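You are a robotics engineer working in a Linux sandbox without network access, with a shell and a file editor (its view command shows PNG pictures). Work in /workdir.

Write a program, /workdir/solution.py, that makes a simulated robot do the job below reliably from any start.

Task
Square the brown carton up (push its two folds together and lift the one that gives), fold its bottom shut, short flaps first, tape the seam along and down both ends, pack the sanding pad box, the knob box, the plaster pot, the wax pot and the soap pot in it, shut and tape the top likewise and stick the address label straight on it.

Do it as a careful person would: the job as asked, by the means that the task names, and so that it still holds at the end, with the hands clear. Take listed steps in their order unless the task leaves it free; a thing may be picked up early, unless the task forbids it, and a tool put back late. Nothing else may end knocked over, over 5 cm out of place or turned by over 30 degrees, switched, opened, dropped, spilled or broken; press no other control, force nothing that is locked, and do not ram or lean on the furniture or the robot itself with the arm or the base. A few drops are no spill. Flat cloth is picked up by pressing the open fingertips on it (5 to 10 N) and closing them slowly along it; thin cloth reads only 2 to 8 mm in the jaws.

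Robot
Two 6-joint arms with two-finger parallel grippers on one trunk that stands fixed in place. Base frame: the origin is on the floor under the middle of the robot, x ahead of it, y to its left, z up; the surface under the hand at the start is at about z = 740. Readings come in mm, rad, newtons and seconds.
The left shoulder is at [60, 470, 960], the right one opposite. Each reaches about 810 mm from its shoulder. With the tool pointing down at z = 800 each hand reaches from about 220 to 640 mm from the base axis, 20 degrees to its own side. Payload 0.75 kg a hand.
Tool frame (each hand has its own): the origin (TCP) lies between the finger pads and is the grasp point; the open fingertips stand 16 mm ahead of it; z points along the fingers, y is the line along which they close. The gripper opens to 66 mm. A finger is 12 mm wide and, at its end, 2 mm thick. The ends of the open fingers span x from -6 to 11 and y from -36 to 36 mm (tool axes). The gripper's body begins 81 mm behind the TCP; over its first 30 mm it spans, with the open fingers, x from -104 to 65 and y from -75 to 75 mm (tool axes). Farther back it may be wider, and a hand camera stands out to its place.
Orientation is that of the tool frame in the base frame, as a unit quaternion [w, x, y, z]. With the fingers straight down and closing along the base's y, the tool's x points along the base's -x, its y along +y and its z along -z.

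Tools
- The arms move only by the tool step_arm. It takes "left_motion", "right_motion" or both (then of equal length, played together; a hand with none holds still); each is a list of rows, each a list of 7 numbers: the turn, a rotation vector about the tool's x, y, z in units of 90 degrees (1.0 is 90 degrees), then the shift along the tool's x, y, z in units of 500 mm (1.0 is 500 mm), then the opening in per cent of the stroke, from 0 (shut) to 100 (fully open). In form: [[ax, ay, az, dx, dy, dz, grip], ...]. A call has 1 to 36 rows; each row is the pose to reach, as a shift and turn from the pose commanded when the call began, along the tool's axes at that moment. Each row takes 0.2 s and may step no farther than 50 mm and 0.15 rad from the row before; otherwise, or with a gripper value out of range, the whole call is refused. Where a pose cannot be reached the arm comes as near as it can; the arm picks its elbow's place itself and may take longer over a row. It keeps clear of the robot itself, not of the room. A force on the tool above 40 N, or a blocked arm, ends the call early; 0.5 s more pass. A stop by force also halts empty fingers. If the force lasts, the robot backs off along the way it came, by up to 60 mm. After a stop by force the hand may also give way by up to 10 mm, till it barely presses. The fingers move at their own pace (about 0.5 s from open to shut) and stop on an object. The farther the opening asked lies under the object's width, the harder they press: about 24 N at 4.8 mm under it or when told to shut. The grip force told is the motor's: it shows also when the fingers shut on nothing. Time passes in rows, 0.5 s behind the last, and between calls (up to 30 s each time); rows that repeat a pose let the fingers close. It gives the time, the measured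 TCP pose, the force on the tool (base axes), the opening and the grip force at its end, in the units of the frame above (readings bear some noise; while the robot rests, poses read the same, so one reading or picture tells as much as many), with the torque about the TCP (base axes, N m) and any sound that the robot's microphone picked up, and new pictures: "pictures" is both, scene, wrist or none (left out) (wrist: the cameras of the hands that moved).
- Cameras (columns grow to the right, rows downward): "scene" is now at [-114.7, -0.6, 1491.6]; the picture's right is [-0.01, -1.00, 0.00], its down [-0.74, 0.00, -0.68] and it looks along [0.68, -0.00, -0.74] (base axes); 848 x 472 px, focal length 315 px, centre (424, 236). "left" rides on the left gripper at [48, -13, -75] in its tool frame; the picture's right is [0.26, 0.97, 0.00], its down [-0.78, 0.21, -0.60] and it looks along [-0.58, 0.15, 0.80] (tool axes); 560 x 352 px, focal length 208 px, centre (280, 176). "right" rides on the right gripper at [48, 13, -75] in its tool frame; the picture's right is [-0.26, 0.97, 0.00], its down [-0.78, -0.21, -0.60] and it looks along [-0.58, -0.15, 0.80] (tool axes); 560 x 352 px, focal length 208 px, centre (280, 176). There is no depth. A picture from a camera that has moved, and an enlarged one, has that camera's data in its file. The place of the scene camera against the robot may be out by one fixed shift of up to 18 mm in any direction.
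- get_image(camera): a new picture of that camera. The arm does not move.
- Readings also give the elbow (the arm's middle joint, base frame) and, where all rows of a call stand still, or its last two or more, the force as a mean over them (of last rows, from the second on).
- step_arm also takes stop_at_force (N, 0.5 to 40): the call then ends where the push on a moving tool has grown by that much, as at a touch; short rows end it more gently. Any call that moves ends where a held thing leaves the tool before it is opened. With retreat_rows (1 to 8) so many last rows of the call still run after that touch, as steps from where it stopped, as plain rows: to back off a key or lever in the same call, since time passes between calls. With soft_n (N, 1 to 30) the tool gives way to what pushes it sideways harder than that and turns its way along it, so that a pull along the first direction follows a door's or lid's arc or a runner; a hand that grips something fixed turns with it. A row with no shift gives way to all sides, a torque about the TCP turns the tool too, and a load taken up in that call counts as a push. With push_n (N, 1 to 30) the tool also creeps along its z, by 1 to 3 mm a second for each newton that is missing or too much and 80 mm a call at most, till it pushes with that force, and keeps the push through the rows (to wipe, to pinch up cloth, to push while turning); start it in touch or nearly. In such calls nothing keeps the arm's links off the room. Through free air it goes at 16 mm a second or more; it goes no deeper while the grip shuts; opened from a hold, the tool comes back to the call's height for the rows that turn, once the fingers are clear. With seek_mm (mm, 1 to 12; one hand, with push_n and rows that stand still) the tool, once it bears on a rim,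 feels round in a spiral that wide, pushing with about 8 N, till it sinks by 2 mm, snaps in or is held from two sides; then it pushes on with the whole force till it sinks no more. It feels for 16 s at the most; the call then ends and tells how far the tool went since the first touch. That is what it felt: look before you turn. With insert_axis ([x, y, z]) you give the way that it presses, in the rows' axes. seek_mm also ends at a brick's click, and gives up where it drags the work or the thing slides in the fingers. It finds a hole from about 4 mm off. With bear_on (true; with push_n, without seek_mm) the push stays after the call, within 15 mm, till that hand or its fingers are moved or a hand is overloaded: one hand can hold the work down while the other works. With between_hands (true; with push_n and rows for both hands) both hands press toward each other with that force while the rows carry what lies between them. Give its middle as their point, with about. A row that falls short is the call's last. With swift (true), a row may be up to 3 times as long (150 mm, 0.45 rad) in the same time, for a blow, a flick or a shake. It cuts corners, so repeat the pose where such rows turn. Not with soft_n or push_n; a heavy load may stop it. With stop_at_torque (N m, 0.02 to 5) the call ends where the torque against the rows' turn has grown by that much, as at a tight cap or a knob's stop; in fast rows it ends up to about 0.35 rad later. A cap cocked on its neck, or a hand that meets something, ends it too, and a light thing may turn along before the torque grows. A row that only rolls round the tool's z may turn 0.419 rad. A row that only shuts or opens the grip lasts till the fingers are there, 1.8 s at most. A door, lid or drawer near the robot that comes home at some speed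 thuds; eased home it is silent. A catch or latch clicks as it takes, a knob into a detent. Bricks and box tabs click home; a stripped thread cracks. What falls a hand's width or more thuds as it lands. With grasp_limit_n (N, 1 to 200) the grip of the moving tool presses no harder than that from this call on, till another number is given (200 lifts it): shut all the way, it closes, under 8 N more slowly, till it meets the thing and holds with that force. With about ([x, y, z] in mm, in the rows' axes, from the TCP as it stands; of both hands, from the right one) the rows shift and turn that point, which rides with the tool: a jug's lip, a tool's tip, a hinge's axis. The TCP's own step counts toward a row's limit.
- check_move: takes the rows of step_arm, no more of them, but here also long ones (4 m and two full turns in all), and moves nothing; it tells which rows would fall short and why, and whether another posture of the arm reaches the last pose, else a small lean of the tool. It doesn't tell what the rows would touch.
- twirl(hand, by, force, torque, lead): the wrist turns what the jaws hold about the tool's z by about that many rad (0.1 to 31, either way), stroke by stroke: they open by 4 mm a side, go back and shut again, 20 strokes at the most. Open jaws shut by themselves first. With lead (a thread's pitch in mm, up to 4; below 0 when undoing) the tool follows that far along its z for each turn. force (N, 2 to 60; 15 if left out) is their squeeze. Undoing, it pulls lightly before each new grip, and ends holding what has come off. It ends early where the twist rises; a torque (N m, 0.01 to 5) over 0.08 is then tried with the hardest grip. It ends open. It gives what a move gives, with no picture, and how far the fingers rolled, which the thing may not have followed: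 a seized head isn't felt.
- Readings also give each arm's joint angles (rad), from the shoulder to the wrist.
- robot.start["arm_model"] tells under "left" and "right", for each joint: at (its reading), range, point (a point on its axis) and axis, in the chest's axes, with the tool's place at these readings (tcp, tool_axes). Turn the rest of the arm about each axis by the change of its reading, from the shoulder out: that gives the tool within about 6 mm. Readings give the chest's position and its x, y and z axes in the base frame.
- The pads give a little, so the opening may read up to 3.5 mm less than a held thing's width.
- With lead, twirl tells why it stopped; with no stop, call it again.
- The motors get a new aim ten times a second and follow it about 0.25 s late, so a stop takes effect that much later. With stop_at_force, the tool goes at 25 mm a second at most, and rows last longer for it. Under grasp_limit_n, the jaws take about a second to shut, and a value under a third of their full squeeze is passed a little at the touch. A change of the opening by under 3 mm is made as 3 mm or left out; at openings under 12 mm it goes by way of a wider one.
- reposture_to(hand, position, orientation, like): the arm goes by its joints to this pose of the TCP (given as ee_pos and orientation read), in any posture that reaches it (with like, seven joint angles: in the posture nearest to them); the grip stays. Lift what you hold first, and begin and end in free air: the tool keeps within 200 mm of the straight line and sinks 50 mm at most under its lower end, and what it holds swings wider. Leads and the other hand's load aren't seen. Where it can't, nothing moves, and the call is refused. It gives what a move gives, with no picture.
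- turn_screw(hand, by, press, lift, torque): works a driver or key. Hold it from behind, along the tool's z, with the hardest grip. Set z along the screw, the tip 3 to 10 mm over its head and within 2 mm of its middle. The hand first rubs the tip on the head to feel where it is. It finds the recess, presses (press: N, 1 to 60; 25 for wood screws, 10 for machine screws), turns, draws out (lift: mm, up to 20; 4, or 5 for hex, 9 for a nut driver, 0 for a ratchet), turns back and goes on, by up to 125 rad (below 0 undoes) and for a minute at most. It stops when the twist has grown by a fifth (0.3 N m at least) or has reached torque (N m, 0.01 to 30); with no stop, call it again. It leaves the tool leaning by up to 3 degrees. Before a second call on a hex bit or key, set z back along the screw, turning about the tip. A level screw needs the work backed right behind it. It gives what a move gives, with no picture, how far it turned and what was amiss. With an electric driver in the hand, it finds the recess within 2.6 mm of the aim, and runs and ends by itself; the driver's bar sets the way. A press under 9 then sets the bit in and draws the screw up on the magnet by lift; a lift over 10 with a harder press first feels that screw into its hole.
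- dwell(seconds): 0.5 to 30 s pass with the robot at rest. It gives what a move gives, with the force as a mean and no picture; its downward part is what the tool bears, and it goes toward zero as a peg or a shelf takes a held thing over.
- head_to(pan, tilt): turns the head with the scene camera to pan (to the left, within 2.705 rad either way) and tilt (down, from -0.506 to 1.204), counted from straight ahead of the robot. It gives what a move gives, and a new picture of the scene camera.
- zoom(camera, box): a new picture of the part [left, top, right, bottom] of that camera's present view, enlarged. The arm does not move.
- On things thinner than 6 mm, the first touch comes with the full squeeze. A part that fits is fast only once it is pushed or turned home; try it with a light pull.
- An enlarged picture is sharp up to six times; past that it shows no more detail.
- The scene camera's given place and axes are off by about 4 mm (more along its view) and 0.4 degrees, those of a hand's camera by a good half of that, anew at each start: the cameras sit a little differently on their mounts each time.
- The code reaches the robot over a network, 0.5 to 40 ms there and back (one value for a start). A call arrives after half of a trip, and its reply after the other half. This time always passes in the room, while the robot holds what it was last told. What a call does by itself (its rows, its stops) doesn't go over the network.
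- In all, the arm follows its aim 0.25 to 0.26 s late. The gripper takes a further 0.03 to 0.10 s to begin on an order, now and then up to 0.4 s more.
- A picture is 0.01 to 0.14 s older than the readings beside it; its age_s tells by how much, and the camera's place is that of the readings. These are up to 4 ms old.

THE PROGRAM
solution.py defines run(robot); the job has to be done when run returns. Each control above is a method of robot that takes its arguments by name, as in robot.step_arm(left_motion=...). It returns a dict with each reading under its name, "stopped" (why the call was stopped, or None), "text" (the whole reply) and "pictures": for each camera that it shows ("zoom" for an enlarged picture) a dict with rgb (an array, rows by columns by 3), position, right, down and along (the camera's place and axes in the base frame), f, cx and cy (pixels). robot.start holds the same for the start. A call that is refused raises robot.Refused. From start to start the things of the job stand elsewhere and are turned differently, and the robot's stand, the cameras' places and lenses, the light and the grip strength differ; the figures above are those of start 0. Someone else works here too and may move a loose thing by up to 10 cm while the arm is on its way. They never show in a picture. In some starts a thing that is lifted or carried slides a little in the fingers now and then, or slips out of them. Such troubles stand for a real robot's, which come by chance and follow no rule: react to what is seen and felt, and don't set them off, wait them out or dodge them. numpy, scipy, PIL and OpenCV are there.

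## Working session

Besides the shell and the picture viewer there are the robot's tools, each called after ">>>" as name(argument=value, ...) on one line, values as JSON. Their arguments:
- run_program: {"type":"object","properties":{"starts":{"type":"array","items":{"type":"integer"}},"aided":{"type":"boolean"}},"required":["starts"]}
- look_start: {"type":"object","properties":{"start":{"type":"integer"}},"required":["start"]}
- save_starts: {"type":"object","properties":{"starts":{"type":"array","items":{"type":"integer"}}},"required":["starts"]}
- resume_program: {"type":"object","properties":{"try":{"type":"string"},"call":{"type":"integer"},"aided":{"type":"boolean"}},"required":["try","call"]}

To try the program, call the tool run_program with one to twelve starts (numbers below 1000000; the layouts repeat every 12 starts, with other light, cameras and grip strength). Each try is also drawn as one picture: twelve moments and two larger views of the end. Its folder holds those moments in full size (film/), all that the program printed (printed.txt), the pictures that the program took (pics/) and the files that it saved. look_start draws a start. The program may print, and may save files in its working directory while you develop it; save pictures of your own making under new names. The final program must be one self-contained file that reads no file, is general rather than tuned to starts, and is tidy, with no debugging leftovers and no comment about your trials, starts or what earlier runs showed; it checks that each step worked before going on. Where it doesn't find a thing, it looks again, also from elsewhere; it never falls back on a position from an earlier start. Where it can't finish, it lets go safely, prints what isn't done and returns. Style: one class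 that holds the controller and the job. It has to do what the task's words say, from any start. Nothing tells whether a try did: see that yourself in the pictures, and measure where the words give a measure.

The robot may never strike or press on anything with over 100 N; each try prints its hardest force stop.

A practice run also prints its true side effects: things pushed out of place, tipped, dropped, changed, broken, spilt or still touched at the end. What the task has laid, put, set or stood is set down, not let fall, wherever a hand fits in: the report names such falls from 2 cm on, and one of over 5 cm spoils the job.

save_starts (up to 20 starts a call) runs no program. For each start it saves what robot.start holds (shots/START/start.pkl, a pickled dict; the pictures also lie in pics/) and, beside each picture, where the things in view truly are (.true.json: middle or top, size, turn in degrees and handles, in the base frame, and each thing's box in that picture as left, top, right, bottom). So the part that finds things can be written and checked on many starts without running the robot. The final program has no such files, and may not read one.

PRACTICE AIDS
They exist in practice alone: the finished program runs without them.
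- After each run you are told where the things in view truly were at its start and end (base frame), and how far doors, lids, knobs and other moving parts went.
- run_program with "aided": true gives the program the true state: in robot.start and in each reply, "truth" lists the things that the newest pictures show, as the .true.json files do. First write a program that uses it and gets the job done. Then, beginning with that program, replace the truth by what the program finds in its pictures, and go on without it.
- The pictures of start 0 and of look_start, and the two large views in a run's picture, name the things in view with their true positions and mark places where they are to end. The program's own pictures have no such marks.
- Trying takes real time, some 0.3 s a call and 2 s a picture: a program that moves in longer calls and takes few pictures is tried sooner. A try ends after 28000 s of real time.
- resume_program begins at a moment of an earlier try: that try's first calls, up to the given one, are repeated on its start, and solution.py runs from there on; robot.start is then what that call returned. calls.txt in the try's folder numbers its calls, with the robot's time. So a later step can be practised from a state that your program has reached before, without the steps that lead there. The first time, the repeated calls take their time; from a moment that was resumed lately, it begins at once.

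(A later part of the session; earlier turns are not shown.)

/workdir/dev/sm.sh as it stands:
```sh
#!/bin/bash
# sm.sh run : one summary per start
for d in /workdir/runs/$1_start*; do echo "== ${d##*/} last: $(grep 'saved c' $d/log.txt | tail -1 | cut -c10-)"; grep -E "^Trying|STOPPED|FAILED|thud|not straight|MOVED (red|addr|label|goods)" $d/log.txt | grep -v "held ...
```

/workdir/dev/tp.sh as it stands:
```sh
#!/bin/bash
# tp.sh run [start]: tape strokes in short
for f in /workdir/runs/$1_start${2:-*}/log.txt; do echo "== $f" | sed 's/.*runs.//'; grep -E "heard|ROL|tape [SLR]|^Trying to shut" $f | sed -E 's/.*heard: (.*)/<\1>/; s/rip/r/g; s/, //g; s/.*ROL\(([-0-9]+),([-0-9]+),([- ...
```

```bash
cd /workdir; dev/sm.sh 071; dev/tp.sh 071 | head -80
```

```text
== 071_start24 last: c13 at call 684 t 945.6 wall 1932
Trying to stick the label on: the label is not seen.
Trying to stick the label on: the label is not seen.
Trying to stick the label on: the label is not seen.
Trying to stick the label on: the label is not seen.
Trying to stick the label on: the label is not seen.
== FAILED stick the label on
== 071_start29 last: c13 at call 1063 t 1528.3 wall 3170
Trying to shut and tape the bottom: tape is missing on the left end.
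Trying to shut and tape the bottom: tape is missing on the left end.
Trying to shut and tape the top: tape is missing on the left end.
Trying to stick the label on: the label is not seen.
Trying to stick the label on: the label is not seen.
Trying to stick the label on: the label is not seen.
Trying to stick the label on: the label is not seen.
Trying to stick the label on: the label is not seen.
== FAILED stick the label on
== 071_start30 last: c6 at call 315 t 472.5 wall 943
Trying to pack the sanding pad box: the sanding pad box is no longer where it was seen.
Trying to pack the sanding pad box: the sanding pad box is no longer where it was seen.
Trying to pack the sanding pad box: the sanding pad box is no longer where it was seen.
Trying to pack the sanding pad box: the sanding pad box is no longer where it was seen.
Trying to pack the sanding pad box: the sanding pad box is no longer where it was seen.
== FAILED pack the sanding pad box
== 071_start31 last: c13 at call 803 t 1143.2 wall 2325
Trying to shut and tape the bottom: tape is missing on the left end.
Trying to stick the label on: the label is not seen.
Trying to stick the label on: the label is not seen.
Trying to stick the label on: the label is not seen.
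Trying to stick the label on: the label is not seen.
Trying to stick the label on: the label is not seen.
== FAILED stick the label on
== 071_start32 last: c13 at call 669 t 937.2 wall 1884
Trying to stick the label on: the label is not seen.
Trying to stick the label on: the label is not seen.
Trying to stick the label on: the label is not seen.
Trying to stick the label on: the label is not seen.
Trying to stick the label on: the label is not seen.
== FAILED stick the label on
== 071_start33 last: c5 at call 292 t 446.4 wall 891
Trying to turn the carton over: the carton does not stand on its bottom.
Trying to turn the carton over: the work lies out of reach.
Trying to turn the carton over: the work lies out of reach.
Trying to turn the carton over: the work lies out of reach.
Trying to turn the carton over: the work lies out of reach.
== FAILED turn the carton over
071_start24/log.txt
168,-2,166 159,-5,148 145,-5,126 140,-1,136 <rr> 141,-3,176 <r> 118,-6,201 <r> 96,-7,199 <r> 60,-3,199 <rr> -22,-3,200 <rr> -95,-4,199 <r> -157,4,177 <r> -130,-1,166 -131,-3,149 <r> -131,-6,135 <snap> -138,-7,137 -217,-13,180 -194,-1,230 149,-6,234
S####################################### L##############... R#################
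 S#######################################
S......##..########.#..###......#####... 168,-3,82 161,-7,64 147,-9,44 <r> 138,3,55 <rr> 139,-4,94 <r> 116,-9,117 <r> 92,-8,115 <r> 57,-4,115 <rr> -28,-4,115 <rr> -102,-4,115 -158,6,96 <r> -132,4,84 -132,0,67 <r> -132,-2,57 <snaprsnap> -138,-3,53 -215,-14,97 -196,-1,147 150,-5,157
S####################################### L################# R#################

071_start29/log.txt
164,-3,164 153,-6,149 136,-7,130 137,2,135 <rr> 136,-3,180 <r> 111,-11,201 <r> 87,-6,199 <r> 52,-7,199 <rr> -31,-7,200 <rr> -104,-5,200 -166,0,179 -134,-7,167 <r> -136,-17,147 -136,-19,133 <snap> -143,-16,135 -234,-24,178 -216,-14,235 142,-15,233
S####################################### L#########........ !!tape is missing on the left end.
162,-4,164 152,-7,148 138,-7,128 <r> 136,6,137 <r> 135,-0,178 108,-11,201 <rr> 80,-10,199 <r> 45,-7,200 <rr> -37,-7,200 <rr> -112,-7,199 -172,-1,180 <r> -136,-6,168 -137,-16,147 -137,-19,135 <snap> -145,-19,134 -238,-30,176 -222,-17,235 126,-8,244
S####################################### L#########........ !!tape is missing on the left end.
162,-5,159 150,-6,151 136,-7,129 135,5,135 <rr> 136,-3,180 <r> 110,-7,201 <r> 85,-6,200 <r> 52,-6,200 <rr> -29,-9,200 <rr> -104,-6,199 -167,-2,175 <r> -137,-6,162 -138,-17,147 -138,-17,131 <snap> -146,-17,135 -238,-26,183 -220,-18,232 128,2,240
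S####################################### L##########....... R#################
 S#######################################
S..........######...............####.... 165,-9,84 154,-7,67 141,-7,46 <r> 132,3,56 <rr> 134,-1,95 110,-5,117 <rr> 81,-8,116 <r> 46,-7,116 <rr> -42,-5,116 <rr> -112,-5,116 -167,1,95 -138,-11,83 <r> -140,-13,63 -138,-15,49 <snap> -148,-18,52 -237,-28,100 -218,-13,149 126,-11,156
S####################################### L#########.....### !!tape is missing on the left end.
163,-3,84 153,-7,65 137,-4,45 <r> 131,-0,54 <r> 131,-2,95 <r> 107,-3,117 <r> 85,-5,116 <r> 49,-6,116 <rr> -36,-4,116 <rr> -107,-4,116 -167,4,100 <r> -140,-6,87 -138,-9,66 -140,-12,50 <snaprsnap> -150,-19,47 -236,-28,90 -220,-7,145 125,-12,159
S####################################### L#########.####### R#################

071_start30/log.txt
164,5,163 155,0,149 141,1,126 136,8,135 <rr> 135,6,177 <r> 112,1,201 <r> 90,-3,199 <r> 55,0,199 <rr> -28,3,199 <rr> -99,2,199 <r> -161,6,174 <r> -135,5,163 <r> -134,0,146 -135,-2,130 <snap> -139,-2,136 -229,-7,174 -202,3,228 140,2,238
S####################################### L###############.. R#################
 S#######################################
S.......######....................##.... 
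071_start31/log.txt
165,2,163 153,0,145 138,-2,124 <r> 133,7,138 <r> 135,4,183 114,-1,200 <rr> 84,0,199 <r> 49,0,200 <rr> -36,-1,200 <rr> -109,1,200 -164,4,181 -136,-1,169 <r> -138,-6,147 -137,-6,131 <snap> -145,-12,133 -233,-15,176 -217,-5,236 127,-1,241
S####################################### L#########........ !!tape is missing on the left end.
164,2,162 154,0,146 137,-1,125 <r> 133,7,138 <r> 134,5,182 <r> 110,-3,201 <r> 84,-1,200 <r> 49,-1,200 <rr> -37,1,200 <rr> -111,0,200 -167,5,180 -138,-4,168 <r> -138,-12,147 -140,-17,132 <snap> -147,-16,135 -238,-29,177 -219,-17,236 127,-3,242
S####################################### L##########....... R#################
 S#######################################
S..........#########..########.######... 163,-1,84 151,-2,62 140,-2,44 <r> 130,7,53 <snaprr> 130,4,91 <r> 111,1,117 <r> 87,-1,116 <r> 50,2,116 <rr> -35,1,116 <rr> -106,-2,115 <r> -165,10,97 <r> -140,1,81 <r> -139,-6,62 -140,-9,45 <snaprsnap> -148,-10,52 -238,-21,98 -218,-2,144 123,-4,155
S####################################### L################# R#################

071_start32/log.txt
163,3,169 156,-3,151 141,-6,128 <r> 134,3,137 <rr> 134,-3,177 117,-6,200 <rr> 92,-5,200 <r> 56,-5,200 <rr> -30,-6,200 <rr> -104,-2,200 -158,5,182 <r> -133,4,170 -133,1,153 <r> -134,-0,137 <snap> -140,-2,138 -227,-11,179 -204,-1,234 140,-6,236
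S####################################### L#############.... R#################
 S#######################################
S......##..#####.................####... 163,1,86 153,-4,69 139,-7,46 <r> 134,3,58 <rr> 135,-2,98 <r> 110,-8,117 <r> 85,-7,116 <r> 50,-4,116 <rr> -35,-4,116 <rr> -110,-1,116 -162,9,101 <r> -135,7,89 -134,2,71 <r> -135,-0,54 <snap> -140,-2,58 -228,-13,103 -198,-2,150 145,-4,158
S####################################### L################# R#################

071_start33/log.txt
166,-6,166 157,-10,147 146,-10,127 140,-0,135 <rr> 139,-6,174 <r> 115,-13,201 <r> 96,-12,199 <r> 60,-9,200 <rr> -22,-9,200 <rr> -100,-9,199 -157,4,181 <r> -132,-7,165 <r> -134,-11,145 -133,-15,128 <snap> -142,-18,135 -232,-24,183 -203,-4,232 138,-16,237
S####################################### L##############... R#################
 S#######################################
S.......#..#########################....
S.........##########################....
S.........##########################....
S.........##########################....
S.......#.##########################.... 
```

```bash
cd /workdir; wc -l src/*.py; cat src/70_pack.py
```

```text
   64 src/00_head.py
  202 src/10_math.py
  195 src/20_control.py
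  153 src/30_sight.py
  210 src/40_find.py
  109 src/50_square.py
  251 src/55_fold.py
  150 src/60_tape.py
  211 src/70_pack.py
    4 src/90_run.py
 1549 total

    # ---------------------------------------------------------------- packing

    @staticmethod
    def carry(start, end):
        """A way from over the goods to over the carton, which rises above the flaps first."""
        spin = from_rotvec(rotvec(end.R @ start.R.T) / 4)
        return [Way(vec(*(0.75 * start.p + 0.25 * end.p)[:2], end.p[2]), spin @ start.R), end]

    def plan_packing(self, good, standing, carton):
        """The way points that take a good, from the side where the hand has most room, and set it in its place."""
        pose, lift, up = standing[good], max(14, good.size[2] - 21) * Z, TABLE + WALL + FLAP
        others = [(other, standing[other]) for other in standing if other != good]
        target = carton.p + carton.R @ good.place + lift
        R = carton.R @ frame(heading(good.yaw, 90 - good.lean), x=-heading(good.yaw))
        clear = up + 6 - ((hand_outline(0) - FINGERTIP) @ R.T)[48:, 2].min()
        inside = [tip_at(vec(*target[:2], up + 22) + lift - 20 * carton.R[:, 0], turn(carton.R[:, 1], -14) @ R),
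                  tip_at(vec(*target[:2], clear), R), tip_at(target + 9 * Z, R), tip_at(target, R)]
        options, sides = [], range(0, 360, 15 if good.round else 180 if good.size[0] > 60 else 90)
        for side, more in product(sides, (0, 8) if good.round else (0, -8, -14)):
            azimuth = azimuth_of(pose.R[:, 0]) + side
            R = frame(heading(azimuth, 90 - good.lean - more), x=-heading(azimuth))
            grasp = tip_at(pose.p + lift, R)
            before = Way(grasp.p - 70 * R[:, 2], R)
            room = room_round(others, np.concatenate([p + hand_outline(66) @ R.T for p in np.linspace(before.p, grasp.p, 6)]))
            path = [Way(before.p + 80 * Z, R), before, grasp, Way(grasp.p + 120 * Z, R)]
            margin = ease('left', path + self.carry(path[3], inside[0]) + inside)
            if margin > 0:
                width = good.size[0 if side % 180 else 1]
                options.append((min(room, 20) + 40 * min(margin, 0.3) - 1.5 * abs(more), width, more, path))
        if not options:
            raise Trouble(f'the {good.name} is out of reach')
        _, width, more, path = max(options, key=lambda option: option[0])
        sunk = good.size[0] / 2 * np.sin(np.radians(abs(more))) * Z
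        return width, path, inside[:2] + [Way(way.p + sunk / 2, way.R) for way in inside[2:]]

    def set_back(self, path):
        """Stand the good in the left hand where it was taken from."""
        self.enter(left=path)
        self.move(left=Way(path[1].p + 10 * Z, path[1].R), step=15)
        self.settle('left')
        self.move(left=path[1], step=3)
        self.move(left=Way(grip=100.0))
        self.unload('left')
        self.move(left=path[2:])

    def pack(self, good):
        """Take a good from where it stands and set it down in the carton."""
        carton = self.put_in_place(UPRIGHT)
        standing = self.see_goods(GOODS[GOODS.index(good):])
        width, (above, before, grasp, high), inside = self.plan_packing(good, standing, carton)
        self.enter(left=[above], grip=100.0)
        self.move(left=before)
        self.settle('left')
        views = self.look_from('left'), self.look_at(standing[good].p + 30 * Z, (160, 160, 80))
        if max(self.fit_good(view, good, standing[good], 5, 3)[1] for view in views) < 0.25:
            raise Trouble(f'the {good.name} is no longer where it was seen')
        self.move(left=grasp, step=15)
        self.settle('left')
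        self.move(left=Way(grip=0.0))
        if not -5 < self.width('left') - width < 3:
            raise Trouble(f'the {good.name} is not between the fingers')
        self.load('left', lambda: self.set_back([high, grasp, before, above]))
        self.move(left=[high] + self.carry(high, inside[0]))
        self.move(left=inside[1], step=20)
        self.settle('left')
        self.check_carton_unmoved()
        self.move(left=inside[2], step=15)
        self.settle('left')
        self.move(left=inside[3], step=3)
        if not self.holds('left'):
            raise Trouble(f'the {good.name} has slipped out of the fingers')
        self.move(left=Way(grip=min(100.0, (width + 9) / 0.66)))
        self.unload('left')
        self.move(left=inside[1], step=15)
        self.move(left=inside[0])
        self.park('left')

    # ---------------------------------------------------------------- labelling

    @staticmethod
    def label_hold(label, shift, grip, back=0.0, dip=12, tilt=0):
        """The right hand on the corner of a label's free end, coming in from the side."""
        along = heading(75, dip)
        return tip_at(label.p + label.R @ (vec(-47, -22, 0) + shift - back * along),
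                      label.R @ turn(Y, -tilt) @ frame(along, y=Z), grip)

    def take_label(self):
        """Pinch the end of the label that stands out from the feeder, and draw it off."""
        label = self.see_label(Way(vec(420, -470, TABLE + 75), np.eye(3)), 200)
        path = [self.label_hold(label, up * Z, 50.0, back) for up, back in ((110, 60), (0, 45), (0, 0))]
        off = [self.label_hold(label, shift, 0.0)
               for shift in ((0, 0, 0), (-8, 0, 5), (-20, 0, 20), (-28, 0, 50), (-30, 0, 100), (0, 0, 170))]

        def put_back():
            self.swing_to(right=OUTSTRETCHED)
            self.enter(right=off[::-1])
            self.move(right=off[::-1], step=6)
            self.move(right=path[::-1], step=10)
            self.unload('right')

        self.enter(right=path, grip=50.0)
        self.move(right=path[1])
        self.settle('right')
        self.move(right=path[2], step=10)
        self.settle('right')
        if not self.find_label(self.look_at(label.p, (200, 200, 0)), label, 5):
            raise Trouble('the label is no longer where it was seen')
        self.move(right=off[0])
        self.load('right', put_back)
        self.move(right=off[1:], step=6)
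        if self.find_label(self.look_at(label.p, (200, 200, 0)), label, 5):
            self.unload('right')
            raise Trouble('the label is still on its feeder')

    def stick_label(self):
        """Lay the label on the near long flap, along the seam, and press it on all over."""
        carton = self.put_in_place(UPRIGHT, SHUT)
        aim = place = Way(carton.p + carton.R @ vec(0, -42, WALL + 2), carton.R)

        def hold(up, grip=0.0, back=0.0, dip=10, tilt=0):
            return self.label_hold(aim, (1, 7, up), grip, back, dip, tilt)

        def press(along, across, up=0.0, force=0.0):
            return tip_at(place.p + place.R @ vec(along, across, up), place.R @ frame(heading(-25, 55), y=-heading(-25)),
                          0.0, -force * Z)

        def dab(along, across):
            return [press(along, across, 9), press(along, across), *2 * [press(along, across, 0, 4)], press(along, across, 9)]

        self.take_label()
        self.swing_to(right=OUTSTRETCHED)
        self.enter(right=[hold(120, dip=4, tilt=10), hold(8)])
        self.move(right=hold(40, dip=4, tilt=10))
        self.settle('right')
        self.check_carton_unmoved()
        for _ in range(3):
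            self.move(right=[hold(18, dip=6, tilt=6), hold(8)], step=4)
            self.settle('right')
            seen = self.see_label(place, 30, 10, None)
            askew = place.R @ seen.R.T
            if np.linalg.norm(seen.p - place.p) < 5 and abs(azimuth_of(askew[:, 0])) < 2:
                break
            aim = Way(place.p + askew @ (aim.p - seen.p), askew @ aim.R)
        self.enter(left=[press(0, 22, 110), press(48, 22)], grip=0.0)
        self.move(left=press(0, 22, 12))
        self.settle('left')
        self.unload('right')
        self.move(left=dab(0, 22) + dab(24, 22) + dab(44, 22) + dab(44, 0) + dab(24, 0) + dab(5, 5)[:-1], step=10)
        self.move(right=hold(13, 20.0), ramp=True, step=2)
        self.move(right=hold(13, 20.0, 28), step=5)
        self.move(right=[hold(60, 20.0, 40), hold(120, 20.0, 50)])
        self.park('right')
        self.move(left=press(5, 5, 9))
        for row, across in enumerate((30, 10, -10, -30)):
            self.move(left=[way for along in np.linspace(48, -48, 7) * (-1) ** row for way in dab(along, across)], step=18)
        self.shift(left=110 * Z)
        self.park('left')
        label = self.see_label(place, 30)
        if abs(azimuth_of(self.see_carton(UPRIGHT, SHUT).R.T @ label.R[:, 0])) > 8:
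            print('The label is not straight.')

    # ---------------------------------------------------------------- the job

    def withdraw(self):
        """Ease off, set down what is held, and take both hands out of the way."""
        for hand in HANDS:
            self.adopt_pose(hand, stopped=False)
            if not self.holds(hand):
                self.unload(hand)
        with suppress(Trouble, self.robot.Refused):
            self.move(**{hand: Way(grip=arm.grip if arm.set_down else max(arm.grip, 50.0))
                         for hand, arm in self.arms.items()}, grasp_limit_n=200)
        for hand in HANDS:
            p, R = self.pose(hand)
            back = p - 25 * R[:, 2] + 10 * Z
            with suppress(Trouble, self.robot.Refused):
                self.move(**{hand: [Way(back), Way(vec(*back[:2], max(back[2], TABLE + 350)))]}, step=15)
        for hand, arm in self.arms.items():
            with suppress(Trouble, self.robot.Refused):
                if arm.set_down:
                    arm.set_down()
                self.park(hand)

    def attempt(self, name, step, *arguments):
        """Do a step, up to five times; tell whether it worked."""
        for _ in range(5):
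            try:
                step(*arguments)
                return True
            except (Trouble, self.robot.Refused) as trouble:
                print(f'Trying to {name}: {trouble}.')
                self.withdraw()
        return False

    def work(self):
        """Do the job step by step, and tell what is not done."""
        steps = [('calibrate the cameras', self.calibrate),
                 ('square the carton up', self.square_up),
                 ('stand the carton bottom up', self.stand_up),
                 ('fold the short bottom flaps', self.fold_short_flaps, BOTTOM_UP),
                 ('shut and tape the bottom', self.seal, BOTTOM_UP),
                 ('turn the carton over', self.turn_over),
                 *((f'pack the {good.name}', self.pack, good) for good in GOODS),
                 ('fold the short top flaps', self.fold_short_flaps, UPRIGHT),
                 ('shut and tape the top', self.seal, UPRIGHT),
                 ('stick the label on', self.stick_label)]
        for done, step in enumerate(steps):
            if not self.attempt(*step):
                print('Not done:', ', '.join(name for name, *_ in steps[done:]))
                return
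```

```bash
cd /workdir; cat src/00_head.py src/10_math.py src/20_control.py
```

```text
"""Make up a carton, pack it, tape it shut and label it with a two-armed robot.

Lengths are in mm, forces in N and angles in degrees; only joint angles are in rad.
"""
import re
from collections import namedtuple
from contextlib import suppress
from itertools import product
from types import SimpleNamespace

import cv2
import numpy as np
from scipy.optimize import least_squares
from scipy.spatial.transform import Rotation

X, Y, Z = np.eye(3)
HANDS = ('left', 'right')
SIDE = {'left': 1, 'right': -1}
TABLE = 740.0
WALL, FLAP, CARD = 103.5, 85.5, 3.5      # the carton's height, and what upright or shut flaps add to it
BOTTOM_UP, UPRIGHT = 83.0, 0.0           # how much higher the carton stands on its flaps, and on its bottom
DIAGONAL = np.array([-0.846, 0.533, 0.0])   # towards its far left corner
TILTS = np.arange(0, 91, 5)
OPEN, AJAR, SHUT = ([0], [0]), (TILTS, [87]), ([90], [])   # the angles that the long and the short flaps may have
WORK_AZIMUTH = -39.0                     # turned so, and at these places, both arms reach all of the carton
WORK_PLACE = {BOTTOM_UP: np.array([398.0, -44.0]), UPRIGHT: np.array([405.0, -34.0])}

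# The goods. place is where each goes in the carton: along, across and above the table. The hand barely fits
# between the flaps, so it points in at yaw from the carton's length and at lean from the vertical.
Thing = namedtuple('Thing', 'name size round colour place yaw lean', defaults=(None,) * 4)
GOODS = (Thing('sanding pad box', (85, 50, 34), False, (70, 110, 55), (69, 0, 7), 0, 28),
         Thing('knob box', (50, 45, 40), False, (150, 52, 40), (72, 0, 41), 0, 28),
         Thing('plaster pot', (54, 54, 62), True, (212, 204, 186), (-3, 38, 3.5), 58, 32),
         Thing('wax pot', (54, 54, 40), True, (198, 160, 60), (-61, -2, 7), 5, -8),
         Thing('soap pot', (42, 42, 68), True, (66, 115, 160), (-3, -37, 3.5), -61, 27))
BOARD = TABLE + 9                        # the goods stand on it

# The tape gun, in its own axes: x from the handle to the head, z along the roll's axle.
HANDLE, ROLLER, ROLL = np.array([[-48.0, -18.5, 0.0], [141.5, -50.5, 0.0], [38.0, 9.5, 0.0]])
GUN_PARTS = ((Thing('roll', (106, 106, 56), True), (38, 9.5, -29)),
             (Thing('handle', (130, 22, 43), False), (-88, -18.5, -29)))
RED, WHITE = (165, 35, 30), (225, 222, 220)
CARD_EDGE = 0.012                        # the contrast at which an edge of card against card counts

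# The arms.
SHOULDER = np.array([60.0, 470.0, 960.0])
UPPER_ARM = np.array([59.55, 0.0, 300.0])
FOREARM, WRIST_TO_TOOL = 300.0, 199.7
SPAN = 597.0                                          # the most that is asked from the shoulder to the wrist
TOOL_IN_WRIST = np.array([[0.0, 0, 1], [0, 1, 0], [-1, 0, 0]])
JOINT_MIN = np.array([-3.0, -1.77, 0.35, -3.0, 0.15, -3.0])   # short of a straight elbow or wrist
JOINT_MAX = np.array([3.0, 1.17, 3.05, 3.0, 2.15, 3.0])
DEAD_BAND = np.array([4, 10, 5, 3, 2, 6]) / 1000      # rad that a joint trails its command
STIFFNESS = np.array([55, 280, 280, 25, 100, 25.0])   # N m per rad
FINGERTIP = np.array([2.0, 0.0, 16.0])                # in the tool's axes
HAND_CAMERA = np.array([48.0, 0.0, -75.0])
STILL = 1.0                                           # seconds until a picture shows a moved arm at rest
PARKED = np.radians([-30, -35, 130, 0, 85, 0])
OUTSTRETCHED = np.radians([18, -15, 100, 0, 35, -85])   # where the right wrist can turn from one side to the other
CALIBRATION_POSES = np.radians([
    [34, 44, 43, -20, 95, -118], [38, -9, 127, -28, 30, -89], [9, 1, 112, 13, 65, -72],
    [55, 5, 105, -30, 73, -33], [30, 25, 76, 35, 98, 31], [21, 17, 107, 64, 38, 64],
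    [25, 35, 58, 25, 82, 134]])

# A pose of the tool with the opening (per cent) and the force to exert; None keeps the last value.
Way = namedtuple('Way', 'p R grip push', defaults=(None,) * 4)
# A picture and its camera; the columns of axes are right, down and along.
View = namedtuple('View', 'rgb origin axes f centre')
# How a thing looks, in its own axes: its edges, points of it that have a colour, and the edges that each flap may have.
Shape = namedtuple('Shape', 'lines spots colour flaps', defaults=(None, None, ()))
# The pose of the lifted tape gun in the tool's axes.
GUN_IN_HAND = Way(np.array([46.8, -18.0, 30.8]), np.array([[0.6756, 0, 0.7373], [0, -1, 0], [0.7373, 0, -0.6756]]))


class Trouble(Exception):
    """A step of the job did not work."""


class Stopped(Trouble):
    """A move did not run to its end."""


def vec(*values):
    return np.array(values, float)


def unit(v):
    return np.asarray(v, float) / np.linalg.norm(v)


def turn(axis, degrees):
    return Rotation.from_rotvec(unit(axis) * np.radians(degrees)).as_matrix()


def rotvec(R):
    return Rotation.from_matrix(R).as_rotvec()


def from_rotvec(v):
    return Rotation.from_rotvec(v).as_matrix()


def heading(azimuth, dip=0.0):
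    """The direction at this azimuth (from x to the left) and this far below the horizontal."""
    a, d = np.radians([azimuth, dip])
    return vec(np.cos(a) * np.cos(d), np.sin(a) * np.cos(d), -np.sin(d))


def azimuth_of(v):
    return float(np.degrees(np.arctan2(v[1], v[0])))


def wrap(degrees, period=360.0):
    return (degrees + period / 2) % period - period / 2


def frame(z, x=None, y=None):
    """The axes whose z is given and whose x (or y) lies as near as it can to the given one."""
    z = unit(z)
    x = unit(np.cross(y, z) if x is None else x - z * (z @ x))
    return np.c_[x, np.cross(z, x), z]


def tip_at(p, R, grip=None, push=None, point=FINGERTIP):
    """The way point that brings this point of the tool to p."""
    return Way(np.asarray(p, float) - R @ point, R, grip, push)


def about(i, rad):
    """The rotation about coordinate axis i."""
    c, s, j, k = np.cos(rad), np.sin(rad), (i + 1) % 3, (i + 2) % 3
    R = np.eye(3)
    R[j, j], R[j, k], R[k, j], R[k, k] = c, -s, s, c
    return R


def forward(hand, q):
    """The tool's pose at these joint angles."""
    s = -SIDE[hand]
    upper = about(2, s * q[0]) @ about(1, q[1])
    fore = upper @ about(1, q[2] - np.pi / 2)
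    last = fore @ about(0, s * q[3]) @ about(1, q[4]) @ about(0, s * q[5])
    wrist = SHOULDER * vec(1, -s, 1) + upper @ UPPER_ARM + fore[:, 0] * FOREARM
    return wrist + last[:, 0] * WRIST_TO_TOOL, last @ TOOL_IN_WRIST


def inverse(hand, p, R):
    """The joint angles for a pose, with the elbow up and the wrist bent down; limits are not looked at."""
    s = -SIDE[hand]
    wrist = p - R[:, 2] * WRIST_TO_TOOL - SHOULDER * vec(1, -s, 1)
    swivel, out = np.arctan2(wrist[1], wrist[0]), np.hypot(wrist[0], wrist[1])
    upper, span = np.linalg.norm(UPPER_ARM), np.linalg.norm(wrist)
    cosine = (upper ** 2 + span ** 2 - FOREARM ** 2) / (2 * upper * span)
    if abs(cosine) > 1:
        raise Trouble(f'the {hand} arm cannot reach {np.round(p)}')
    lean = np.arctan2(out, wrist[2]) - np.arccos(cosine) - np.arctan2(UPPER_ARM[0], UPPER_ARM[2])
    elbow = about(1, lean) @ UPPER_ARM
    pitch = np.arctan2(elbow[2] - wrist[2], out - elbow[0])
    M = (about(2, swivel) @ about(1, pitch)).T @ R @ TOOL_IN_WRIST.T
    return vec(s * swivel, lean, pitch + np.pi / 2 - lean, s * np.arctan2(M[1, 0], -M[2, 0]),
               np.arccos(np.clip(M[0, 0], -1, 1)), s * np.arctan2(M[0, 1], M[0, 2]))


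def lean_into_reach(hand, way, point=0 * Z):
    """The way point, leant a little about this point of the tool where the arm would be stretched out."""
    pivot = way.p + way.R @ point
    wrist, shoulder = way.p - way.R[:, 2] * WRIST_TO_TOOL - pivot, SHOULDER * vec(1, SIDE[hand], 1) - pivot
    a, b = np.linalg.norm(wrist), np.linalg.norm(shoulder)
    now, most = np.arccos(np.clip(vec(wrist @ shoulder, (a * a + b * b - SPAN ** 2) / 2) / (a * b), -1, 1))
    if now <= most:
        return way
    R = from_rotvec(unit(np.cross(wrist, shoulder)) * min(now - most, 0.2)) @ way.R
    return way._replace(p=pivot - R @ point, R=R)


def ease(hand, path):
    """How far, in rad, the arm stays from its limits along a path; below zero it cannot follow it."""
    poses = [path[0][:2]]
    for way in path[1:]:
        p, R = poses[-1]
        spin = rotvec(R.T @ way.R)
        count = int(max(np.linalg.norm(way.p - p) / 25, np.linalg.norm(spin) / 0.12)) + 1
        poses += [(p + f * (way.p - p), R @ from_rotvec(f * spin)) for f in np.arange(1, count + 1) / count]
    try:
        q = np.unwrap([inverse(hand, *lean_into_reach(hand, Way(p, R))[:2]) for p, R in poses], axis=0)
    except Trouble:
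        return -1.0
    return min((q - JOINT_MIN).min(), (JOINT_MAX - q).min())


def jacobian(hand, q, point):
    """The shift in m of a point of the tool for each rad of each joint."""
    places = np.array([p + R @ point for p, R in (forward(hand, q + d) for d in np.eye(7, 6) * 1e-5)])
    return (places[:6] - places[6]).T * 100


def project(view, points):
    d = (np.asarray(points, float) - view.origin) @ view.axes
    return view.centre + view.f * d[..., :2] / np.maximum(d[..., 2:], 1e-3)


def cast(view, pixels, z):
    """Where the rays through these pixels meet the height z."""
    d = (np.asarray(pixels, float) - view.centre) / view.f
    d = np.concatenate([d, np.ones_like(d[..., :1])], -1) @ view.axes.T
    return view.origin + d * ((z - view.origin[2]) / d[..., 2])[..., None]


def sample(image, pixels):
    """The image at a two-dimensional array of pixel places; zero outside it."""
    return cv2.remap(image, pixels.astype(np.float32) - 0.5, None, cv2.INTER_LINEAR)


def chain(*points):
    """The lines from each point to the next."""
    return list(zip(points, points[1:]))


def ring(centre, radius, first=0.0, last=360.0, count=12):
    return [centre + radius * heading(azimuth) for azimuth in np.linspace(first, last, count + 1)]


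def rectangle(centre, length, width):
    return [centre + vec(x * length, y * width, 0) / 2 for x, y in ((-1, -1), (1, -1), (1, 1), (-1, 1), (-1, -1))]


def box_edges(corners, eye):
    """The edges that are seen from eye of an upright box with these top corners round the z axis."""
    lines = chain(*corners)
    for a, b in chain(*corners):
        if (eye - a)[:2] @ (a + b)[:2] > 0:
            lines += chain(a, a - a * Z, b - b * Z, b)
    return lines


def flap_edges(side, height, angles):
    """The edges, at each angle, of the flap that is hinged at this height on the carton's side at this azimuth."""
    out, half = (85, 122) if side % 180 else (120, 82)
    along, edges = half * heading(side + 90), []
    for angle in angles:
        hinge = out * heading(side) + (height - 1) * Z + CARD * heading(side, -angle)
        end = hinge + 85 * heading(side, -90 - angle)
        edges.append(chain(hinge - along, end - along, end + along, hinge + along, hinge - along))
    return np.array(edges)


def hand_outline(gap):
    """Points on the underside of the gripper, in the tool's axes."""
    fingers = [(x * (6 + back / 3), y * (gap / 2 + 2 + 0.36 * back), -back)
               for x, y, back in product((-1, 0, 1), (-1, 1), range(0, 80, 10))]
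    rail = product((-24, 20), range(-75, 76, 15), [-88])
    cameras = [*product((38, 63), (-25, 0, 25), [-82]), *product([-103], (-22, 22), [-112])]
    return FINGERTIP + [*fingers, *rail, *cameras]


def room_round(things, points):
    """How near a set of points comes to any of these pairs of a standing thing and its pose."""
    room = np.inf
    for thing, pose in things:
        x, y, z = np.moveaxis((points - pose.p) @ pose.R, -1, 0)
        length, width, height = thing.size
        beside = np.hypot(x, y) - length / 2 if thing.round else np.maximum(abs(x) - length / 2, abs(y) - width / 2)
        room = np.minimum(room, np.maximum(beside, z - height).min(-1))
    return room


class Packer:
    """The controller of both arms, the robot's sight and the job."""

    def __init__(self, robot):
        self.robot = robot
        self.reading = robot.start
        self.scene_error = np.zeros(6)
        self.carton = None        # where the carton was last seen or put
        self.looks = None         # its shape when it was last seen
        self.gun = None           # where the gun belongs, while it is away from there
        self.held = GUN_IN_HAND   # how it hangs in the fingers
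        self.rips = 0             # how often the tape has been heard to come off its roll
        self.arms = {}
        for hand in HANDS:
            self.arms[hand] = SimpleNamespace(offset=np.zeros(6), mount=np.zeros(6), grip=100.0)
            self.unload(hand)
            self.adopt_pose(hand)

    # ---------------------------------------------------------------- arm control

    def call(self, control, **arguments):
        reply = getattr(self.robot, control)(**arguments)
        if 'left_ee_pos' in reply:
            self.reading = reply
            self.rips += len(re.findall(r'\brip\b', reply['text']))
        return reply

    def read_pose(self, hand):
        w, x, y, z = self.reading[hand + '_orientation']
        return vec(*self.reading[hand + '_ee_pos']), Rotation.from_quat([x, y, z, w]).as_matrix()

    def read_joints(self, hand):
        return np.delete(vec(*self.reading[hand + '_joint angles']), 2)

    def joints(self, hand):
        """The true joint angles."""
        return self.read_joints(hand) + self.arms[hand].offset

    def pose(self, hand):
        """The true pose of the tool."""
        p, R = self.read_pose(hand)
        (p0, R0), (p1, R1) = forward(hand, self.read_joints(hand)), forward(hand, self.joints(hand))
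        return p + p1 - p0, R1 @ R0.T @ R

    def point(self, hand, point=FINGERTIP):
        p, R = self.pose(hand)
        return p + R @ point

    def width(self, hand):
        return self.reading[hand + '_grip_width']

    def load(self, hand, set_down):
        """Note that the hand holds something, and how it gets rid of it."""
        self.arms[hand].set_down, self.arms[hand].held_width = set_down, self.width(hand)

    def unload(self, hand):
        arm = self.arms[hand]
        arm.set_down, arm.held_width, arm.weight, arm.contact = None, 0.0, 0.0, np.zeros(3)

    def holds(self, hand):
        return self.arms[hand].set_down and self.width(hand) > self.arms[hand].held_width - 12

    def adopt_pose(self, hand, stopped=True):
        """Go on from the measured pose; after a stop the robot, too, takes it as the commanded one."""
        arm = self.arms[hand]
        if stopped:
            arm.command = self.read_pose(hand)
        arm.way = Way(*self.pose(hand), arm.grip, np.zeros(3))
        arm.q = inverse(hand, arm.way.p, arm.way.R)
        arm.trend, arm.bias = np.zeros((2, 6))

    def command_for(self, hand, way):
        """The command that brings the soft, rubbing joints to a way point with its force."""
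        arm = self.arms[hand]
        way = lean_into_reach(hand, way, arm.contact)
        q = inverse(hand, way.p, way.R)
        arm.trend = np.clip(arm.trend + (q - arm.q) / 0.002, -1, 1)
        arm.q, arm.way, arm.grip = q, way, way.grip
        q = q - arm.offset + arm.bias + DEAD_BAND * arm.trend
        if way.push.any() or arm.weight:
            q = q + jacobian(hand, arm.q, arm.contact).T @ (way.push + arm.weight * Z) / STIFFNESS
        arm.command = forward(hand, q)
        return arm.command

    def rows_through(self, paths, step, swing, ramp):
        """Way points for the hands, cut into rows that run together."""
        rows = {hand: [self.arms[hand].way] for hand in paths}
        for i in range(max(map(len, paths.values()))):
            legs, count = {}, 1
            for hand, path in paths.items():
                old = rows[hand][-1]
                new = Way(*(o if n is None else n for o, n in zip(old, path[min(i, len(path) - 1)])))
                legs[hand] = old, new, rotvec(old.R.T @ new.R)
                need = (np.linalg.norm(new.p - old.p) / step, np.degrees(np.linalg.norm(legs[hand][2])) / swing,
                        np.linalg.norm(new.push - old.push) / 6)
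                count = max(count, int(np.ceil(max(need) - 1e-6)))
            for hand, (old, new, spin) in legs.items():
                for f in np.arange(1, count + 1) / count:
                    rows[hand].append(Way(old.p + f * (new.p - old.p), old.R @ from_rotvec(f * spin),
                                          old.grip + f * (new.grip - old.grip) if ramp else new.grip,
                                          old.push + f * (new.push - old.push)))
        return {hand: path[1:] for hand, path in rows.items()}

    def motion(self, hand, ways):
        """Way points as the rows of step_arm."""
        p0, R0 = self.arms[hand].command
        commands = [(*self.command_for(hand, way), way.grip) for way in ways]
        return [np.r_[rotvec(R0.T @ R) / (np.pi / 2), (p - p0) @ R0 / 500, grip].tolist() for p, R, grip in commands]

    def move(self, left=None, right=None, step=30.0, swing=6.5, ramp=False, **options):
        """Move through way points in straight lines."""
        paths = {hand: [path] if isinstance(path, Way) else path
                 for hand, path in zip(HANDS, (left, right)) if path is not None}
        rows = self.rows_through(paths, step, swing, ramp)
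        while count := min(map(len, rows.values())):
            motions = {hand + '_motion': self.motion(hand, ways[:36]) for hand, ways in rows.items()}
            reply, done = self.call('step_arm', **motions, **options), 36
            lost = re.search(r'row (\d+) \((\w+) hand\): the held thing left', reply['stopped'] or '')
            if lost and self.arms[lost[2]].grip > 0:   # only a flap has left the open fingers
                rows = {hand: rows.get(hand, count * [arm.way]) for hand, arm in self.arms.items()}
                done = max(int(lost[1]) - 2, 0)
                for hand, arm in self.arms.items():
                    arm.command = self.read_pose(hand)
            elif reply['stopped'] or 'out of reach' in reply['text']:
                if lost:
                    self.unload(lost[2])
                for hand in HANDS if reply['stopped'] else rows:
                    self.adopt_pose(hand)
                raise Stopped(reply['stopped'] or 'an arm fell short')
            rows = {hand: ways[done:] for hand, ways in rows.items()}

    def shift(self, left=None, right=None, **options):
        ways = {hand: Way(self.arms[hand].way.p + by) for hand, by in zip(HANDS, (left, right)) if by is not None}
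        self.move(**ways, **options)

    def settle(self, *hands, within=1.5):
        """Close the loop on the measured joints until the hands stand where they are wanted."""
        for _ in range(3):
            ways = {}
            for hand in hands:
                arm, (p, R) = self.arms[hand], self.pose(hand)
                if np.linalg.norm(p - arm.way.p) < within and np.linalg.norm(rotvec(R.T @ arm.way.R)) < 0.02:
                    continue
                error = np.clip(arm.q - inverse(hand, p, R), -0.03, 0.03)
                large = np.abs(error) > vec(1.2, 1.2, 1.5, 8, 3, 8) / 1000
                reverses = large & (np.sign(error) * arm.trend < 0.9)
                arm.bias = np.clip(arm.bias + large * np.where(reverses, 0.6, 0.9) * error, -0.04, 0.04)
                arm.trend = np.where(reverses, 0.8 * np.sign(error), arm.trend)
                ways[hand] = arm.way
            if not ways:
                return
            self.move(**ways)

    def swing_to(self, left=None, right=None, grip=None):
        """Move the joints straight to these angles."""
        goals = {hand: q for hand, q in zip(HANDS, (left, right)) if q is not None}
        count = 1
        for hand, q in goals.items():
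            poses = [forward(hand, c) for c in np.linspace(self.arms[hand].q, q, 21)]
            for (p0, R0), (p1, R1) in zip(poses, poses[1:]):
                need = max(np.linalg.norm(p1 - p0) / 36, np.linalg.norm(rotvec(R0.T @ R1)) / 0.12)
                count = max(count, int(np.ceil(20 * need)), int(np.abs(q - self.arms[hand].q).max() / 0.15))
        paths = {hand: [Way(*forward(hand, c), grip, np.zeros(3))
                        for c in np.linspace(self.arms[hand].q, q, count + 1)[1:]] for hand, q in goals.items()}
        self.move(**paths, step=40, swing=7.5)

    def enter(self, left=None, right=None, grip=None):
        """Swing the hands to the start of their paths, after checking that they can follow them."""
        paths = {hand: path for hand, path in zip(HANDS, (left, right)) if path is not None}
        if any(ease(hand, path) < 0 for hand, path in paths.items()):
            raise Trouble('the work lies out of reach')
        self.swing_to(**{hand: inverse(hand, *lean_into_reach(hand, path[0])[:2]) for hand, path in paths.items()},
                      grip=grip)

    def park(self, *hands):
        for hand in hands or HANDS:
            self.arms[hand].bias = np.zeros(6)
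        self.swing_to(**{hand: PARKED for hand in hands or HANDS})

    @staticmethod
    def per_hand(stages):
        """A list of way points for both hands, as one path for each hand."""
        return {hand: [stage[hand] for stage in stages] for hand in stages[0]}

    def touch(self, hand, by, force=9.0):
        """Creep on until something is touched; tell whether it was."""
        try:
            self.shift(**{hand: by}, step=3, stop_at_force=force)
        except Stopped:
            return True
        return False

    def wait(self, seconds):
        self.call('dwell', seconds=seconds)
```

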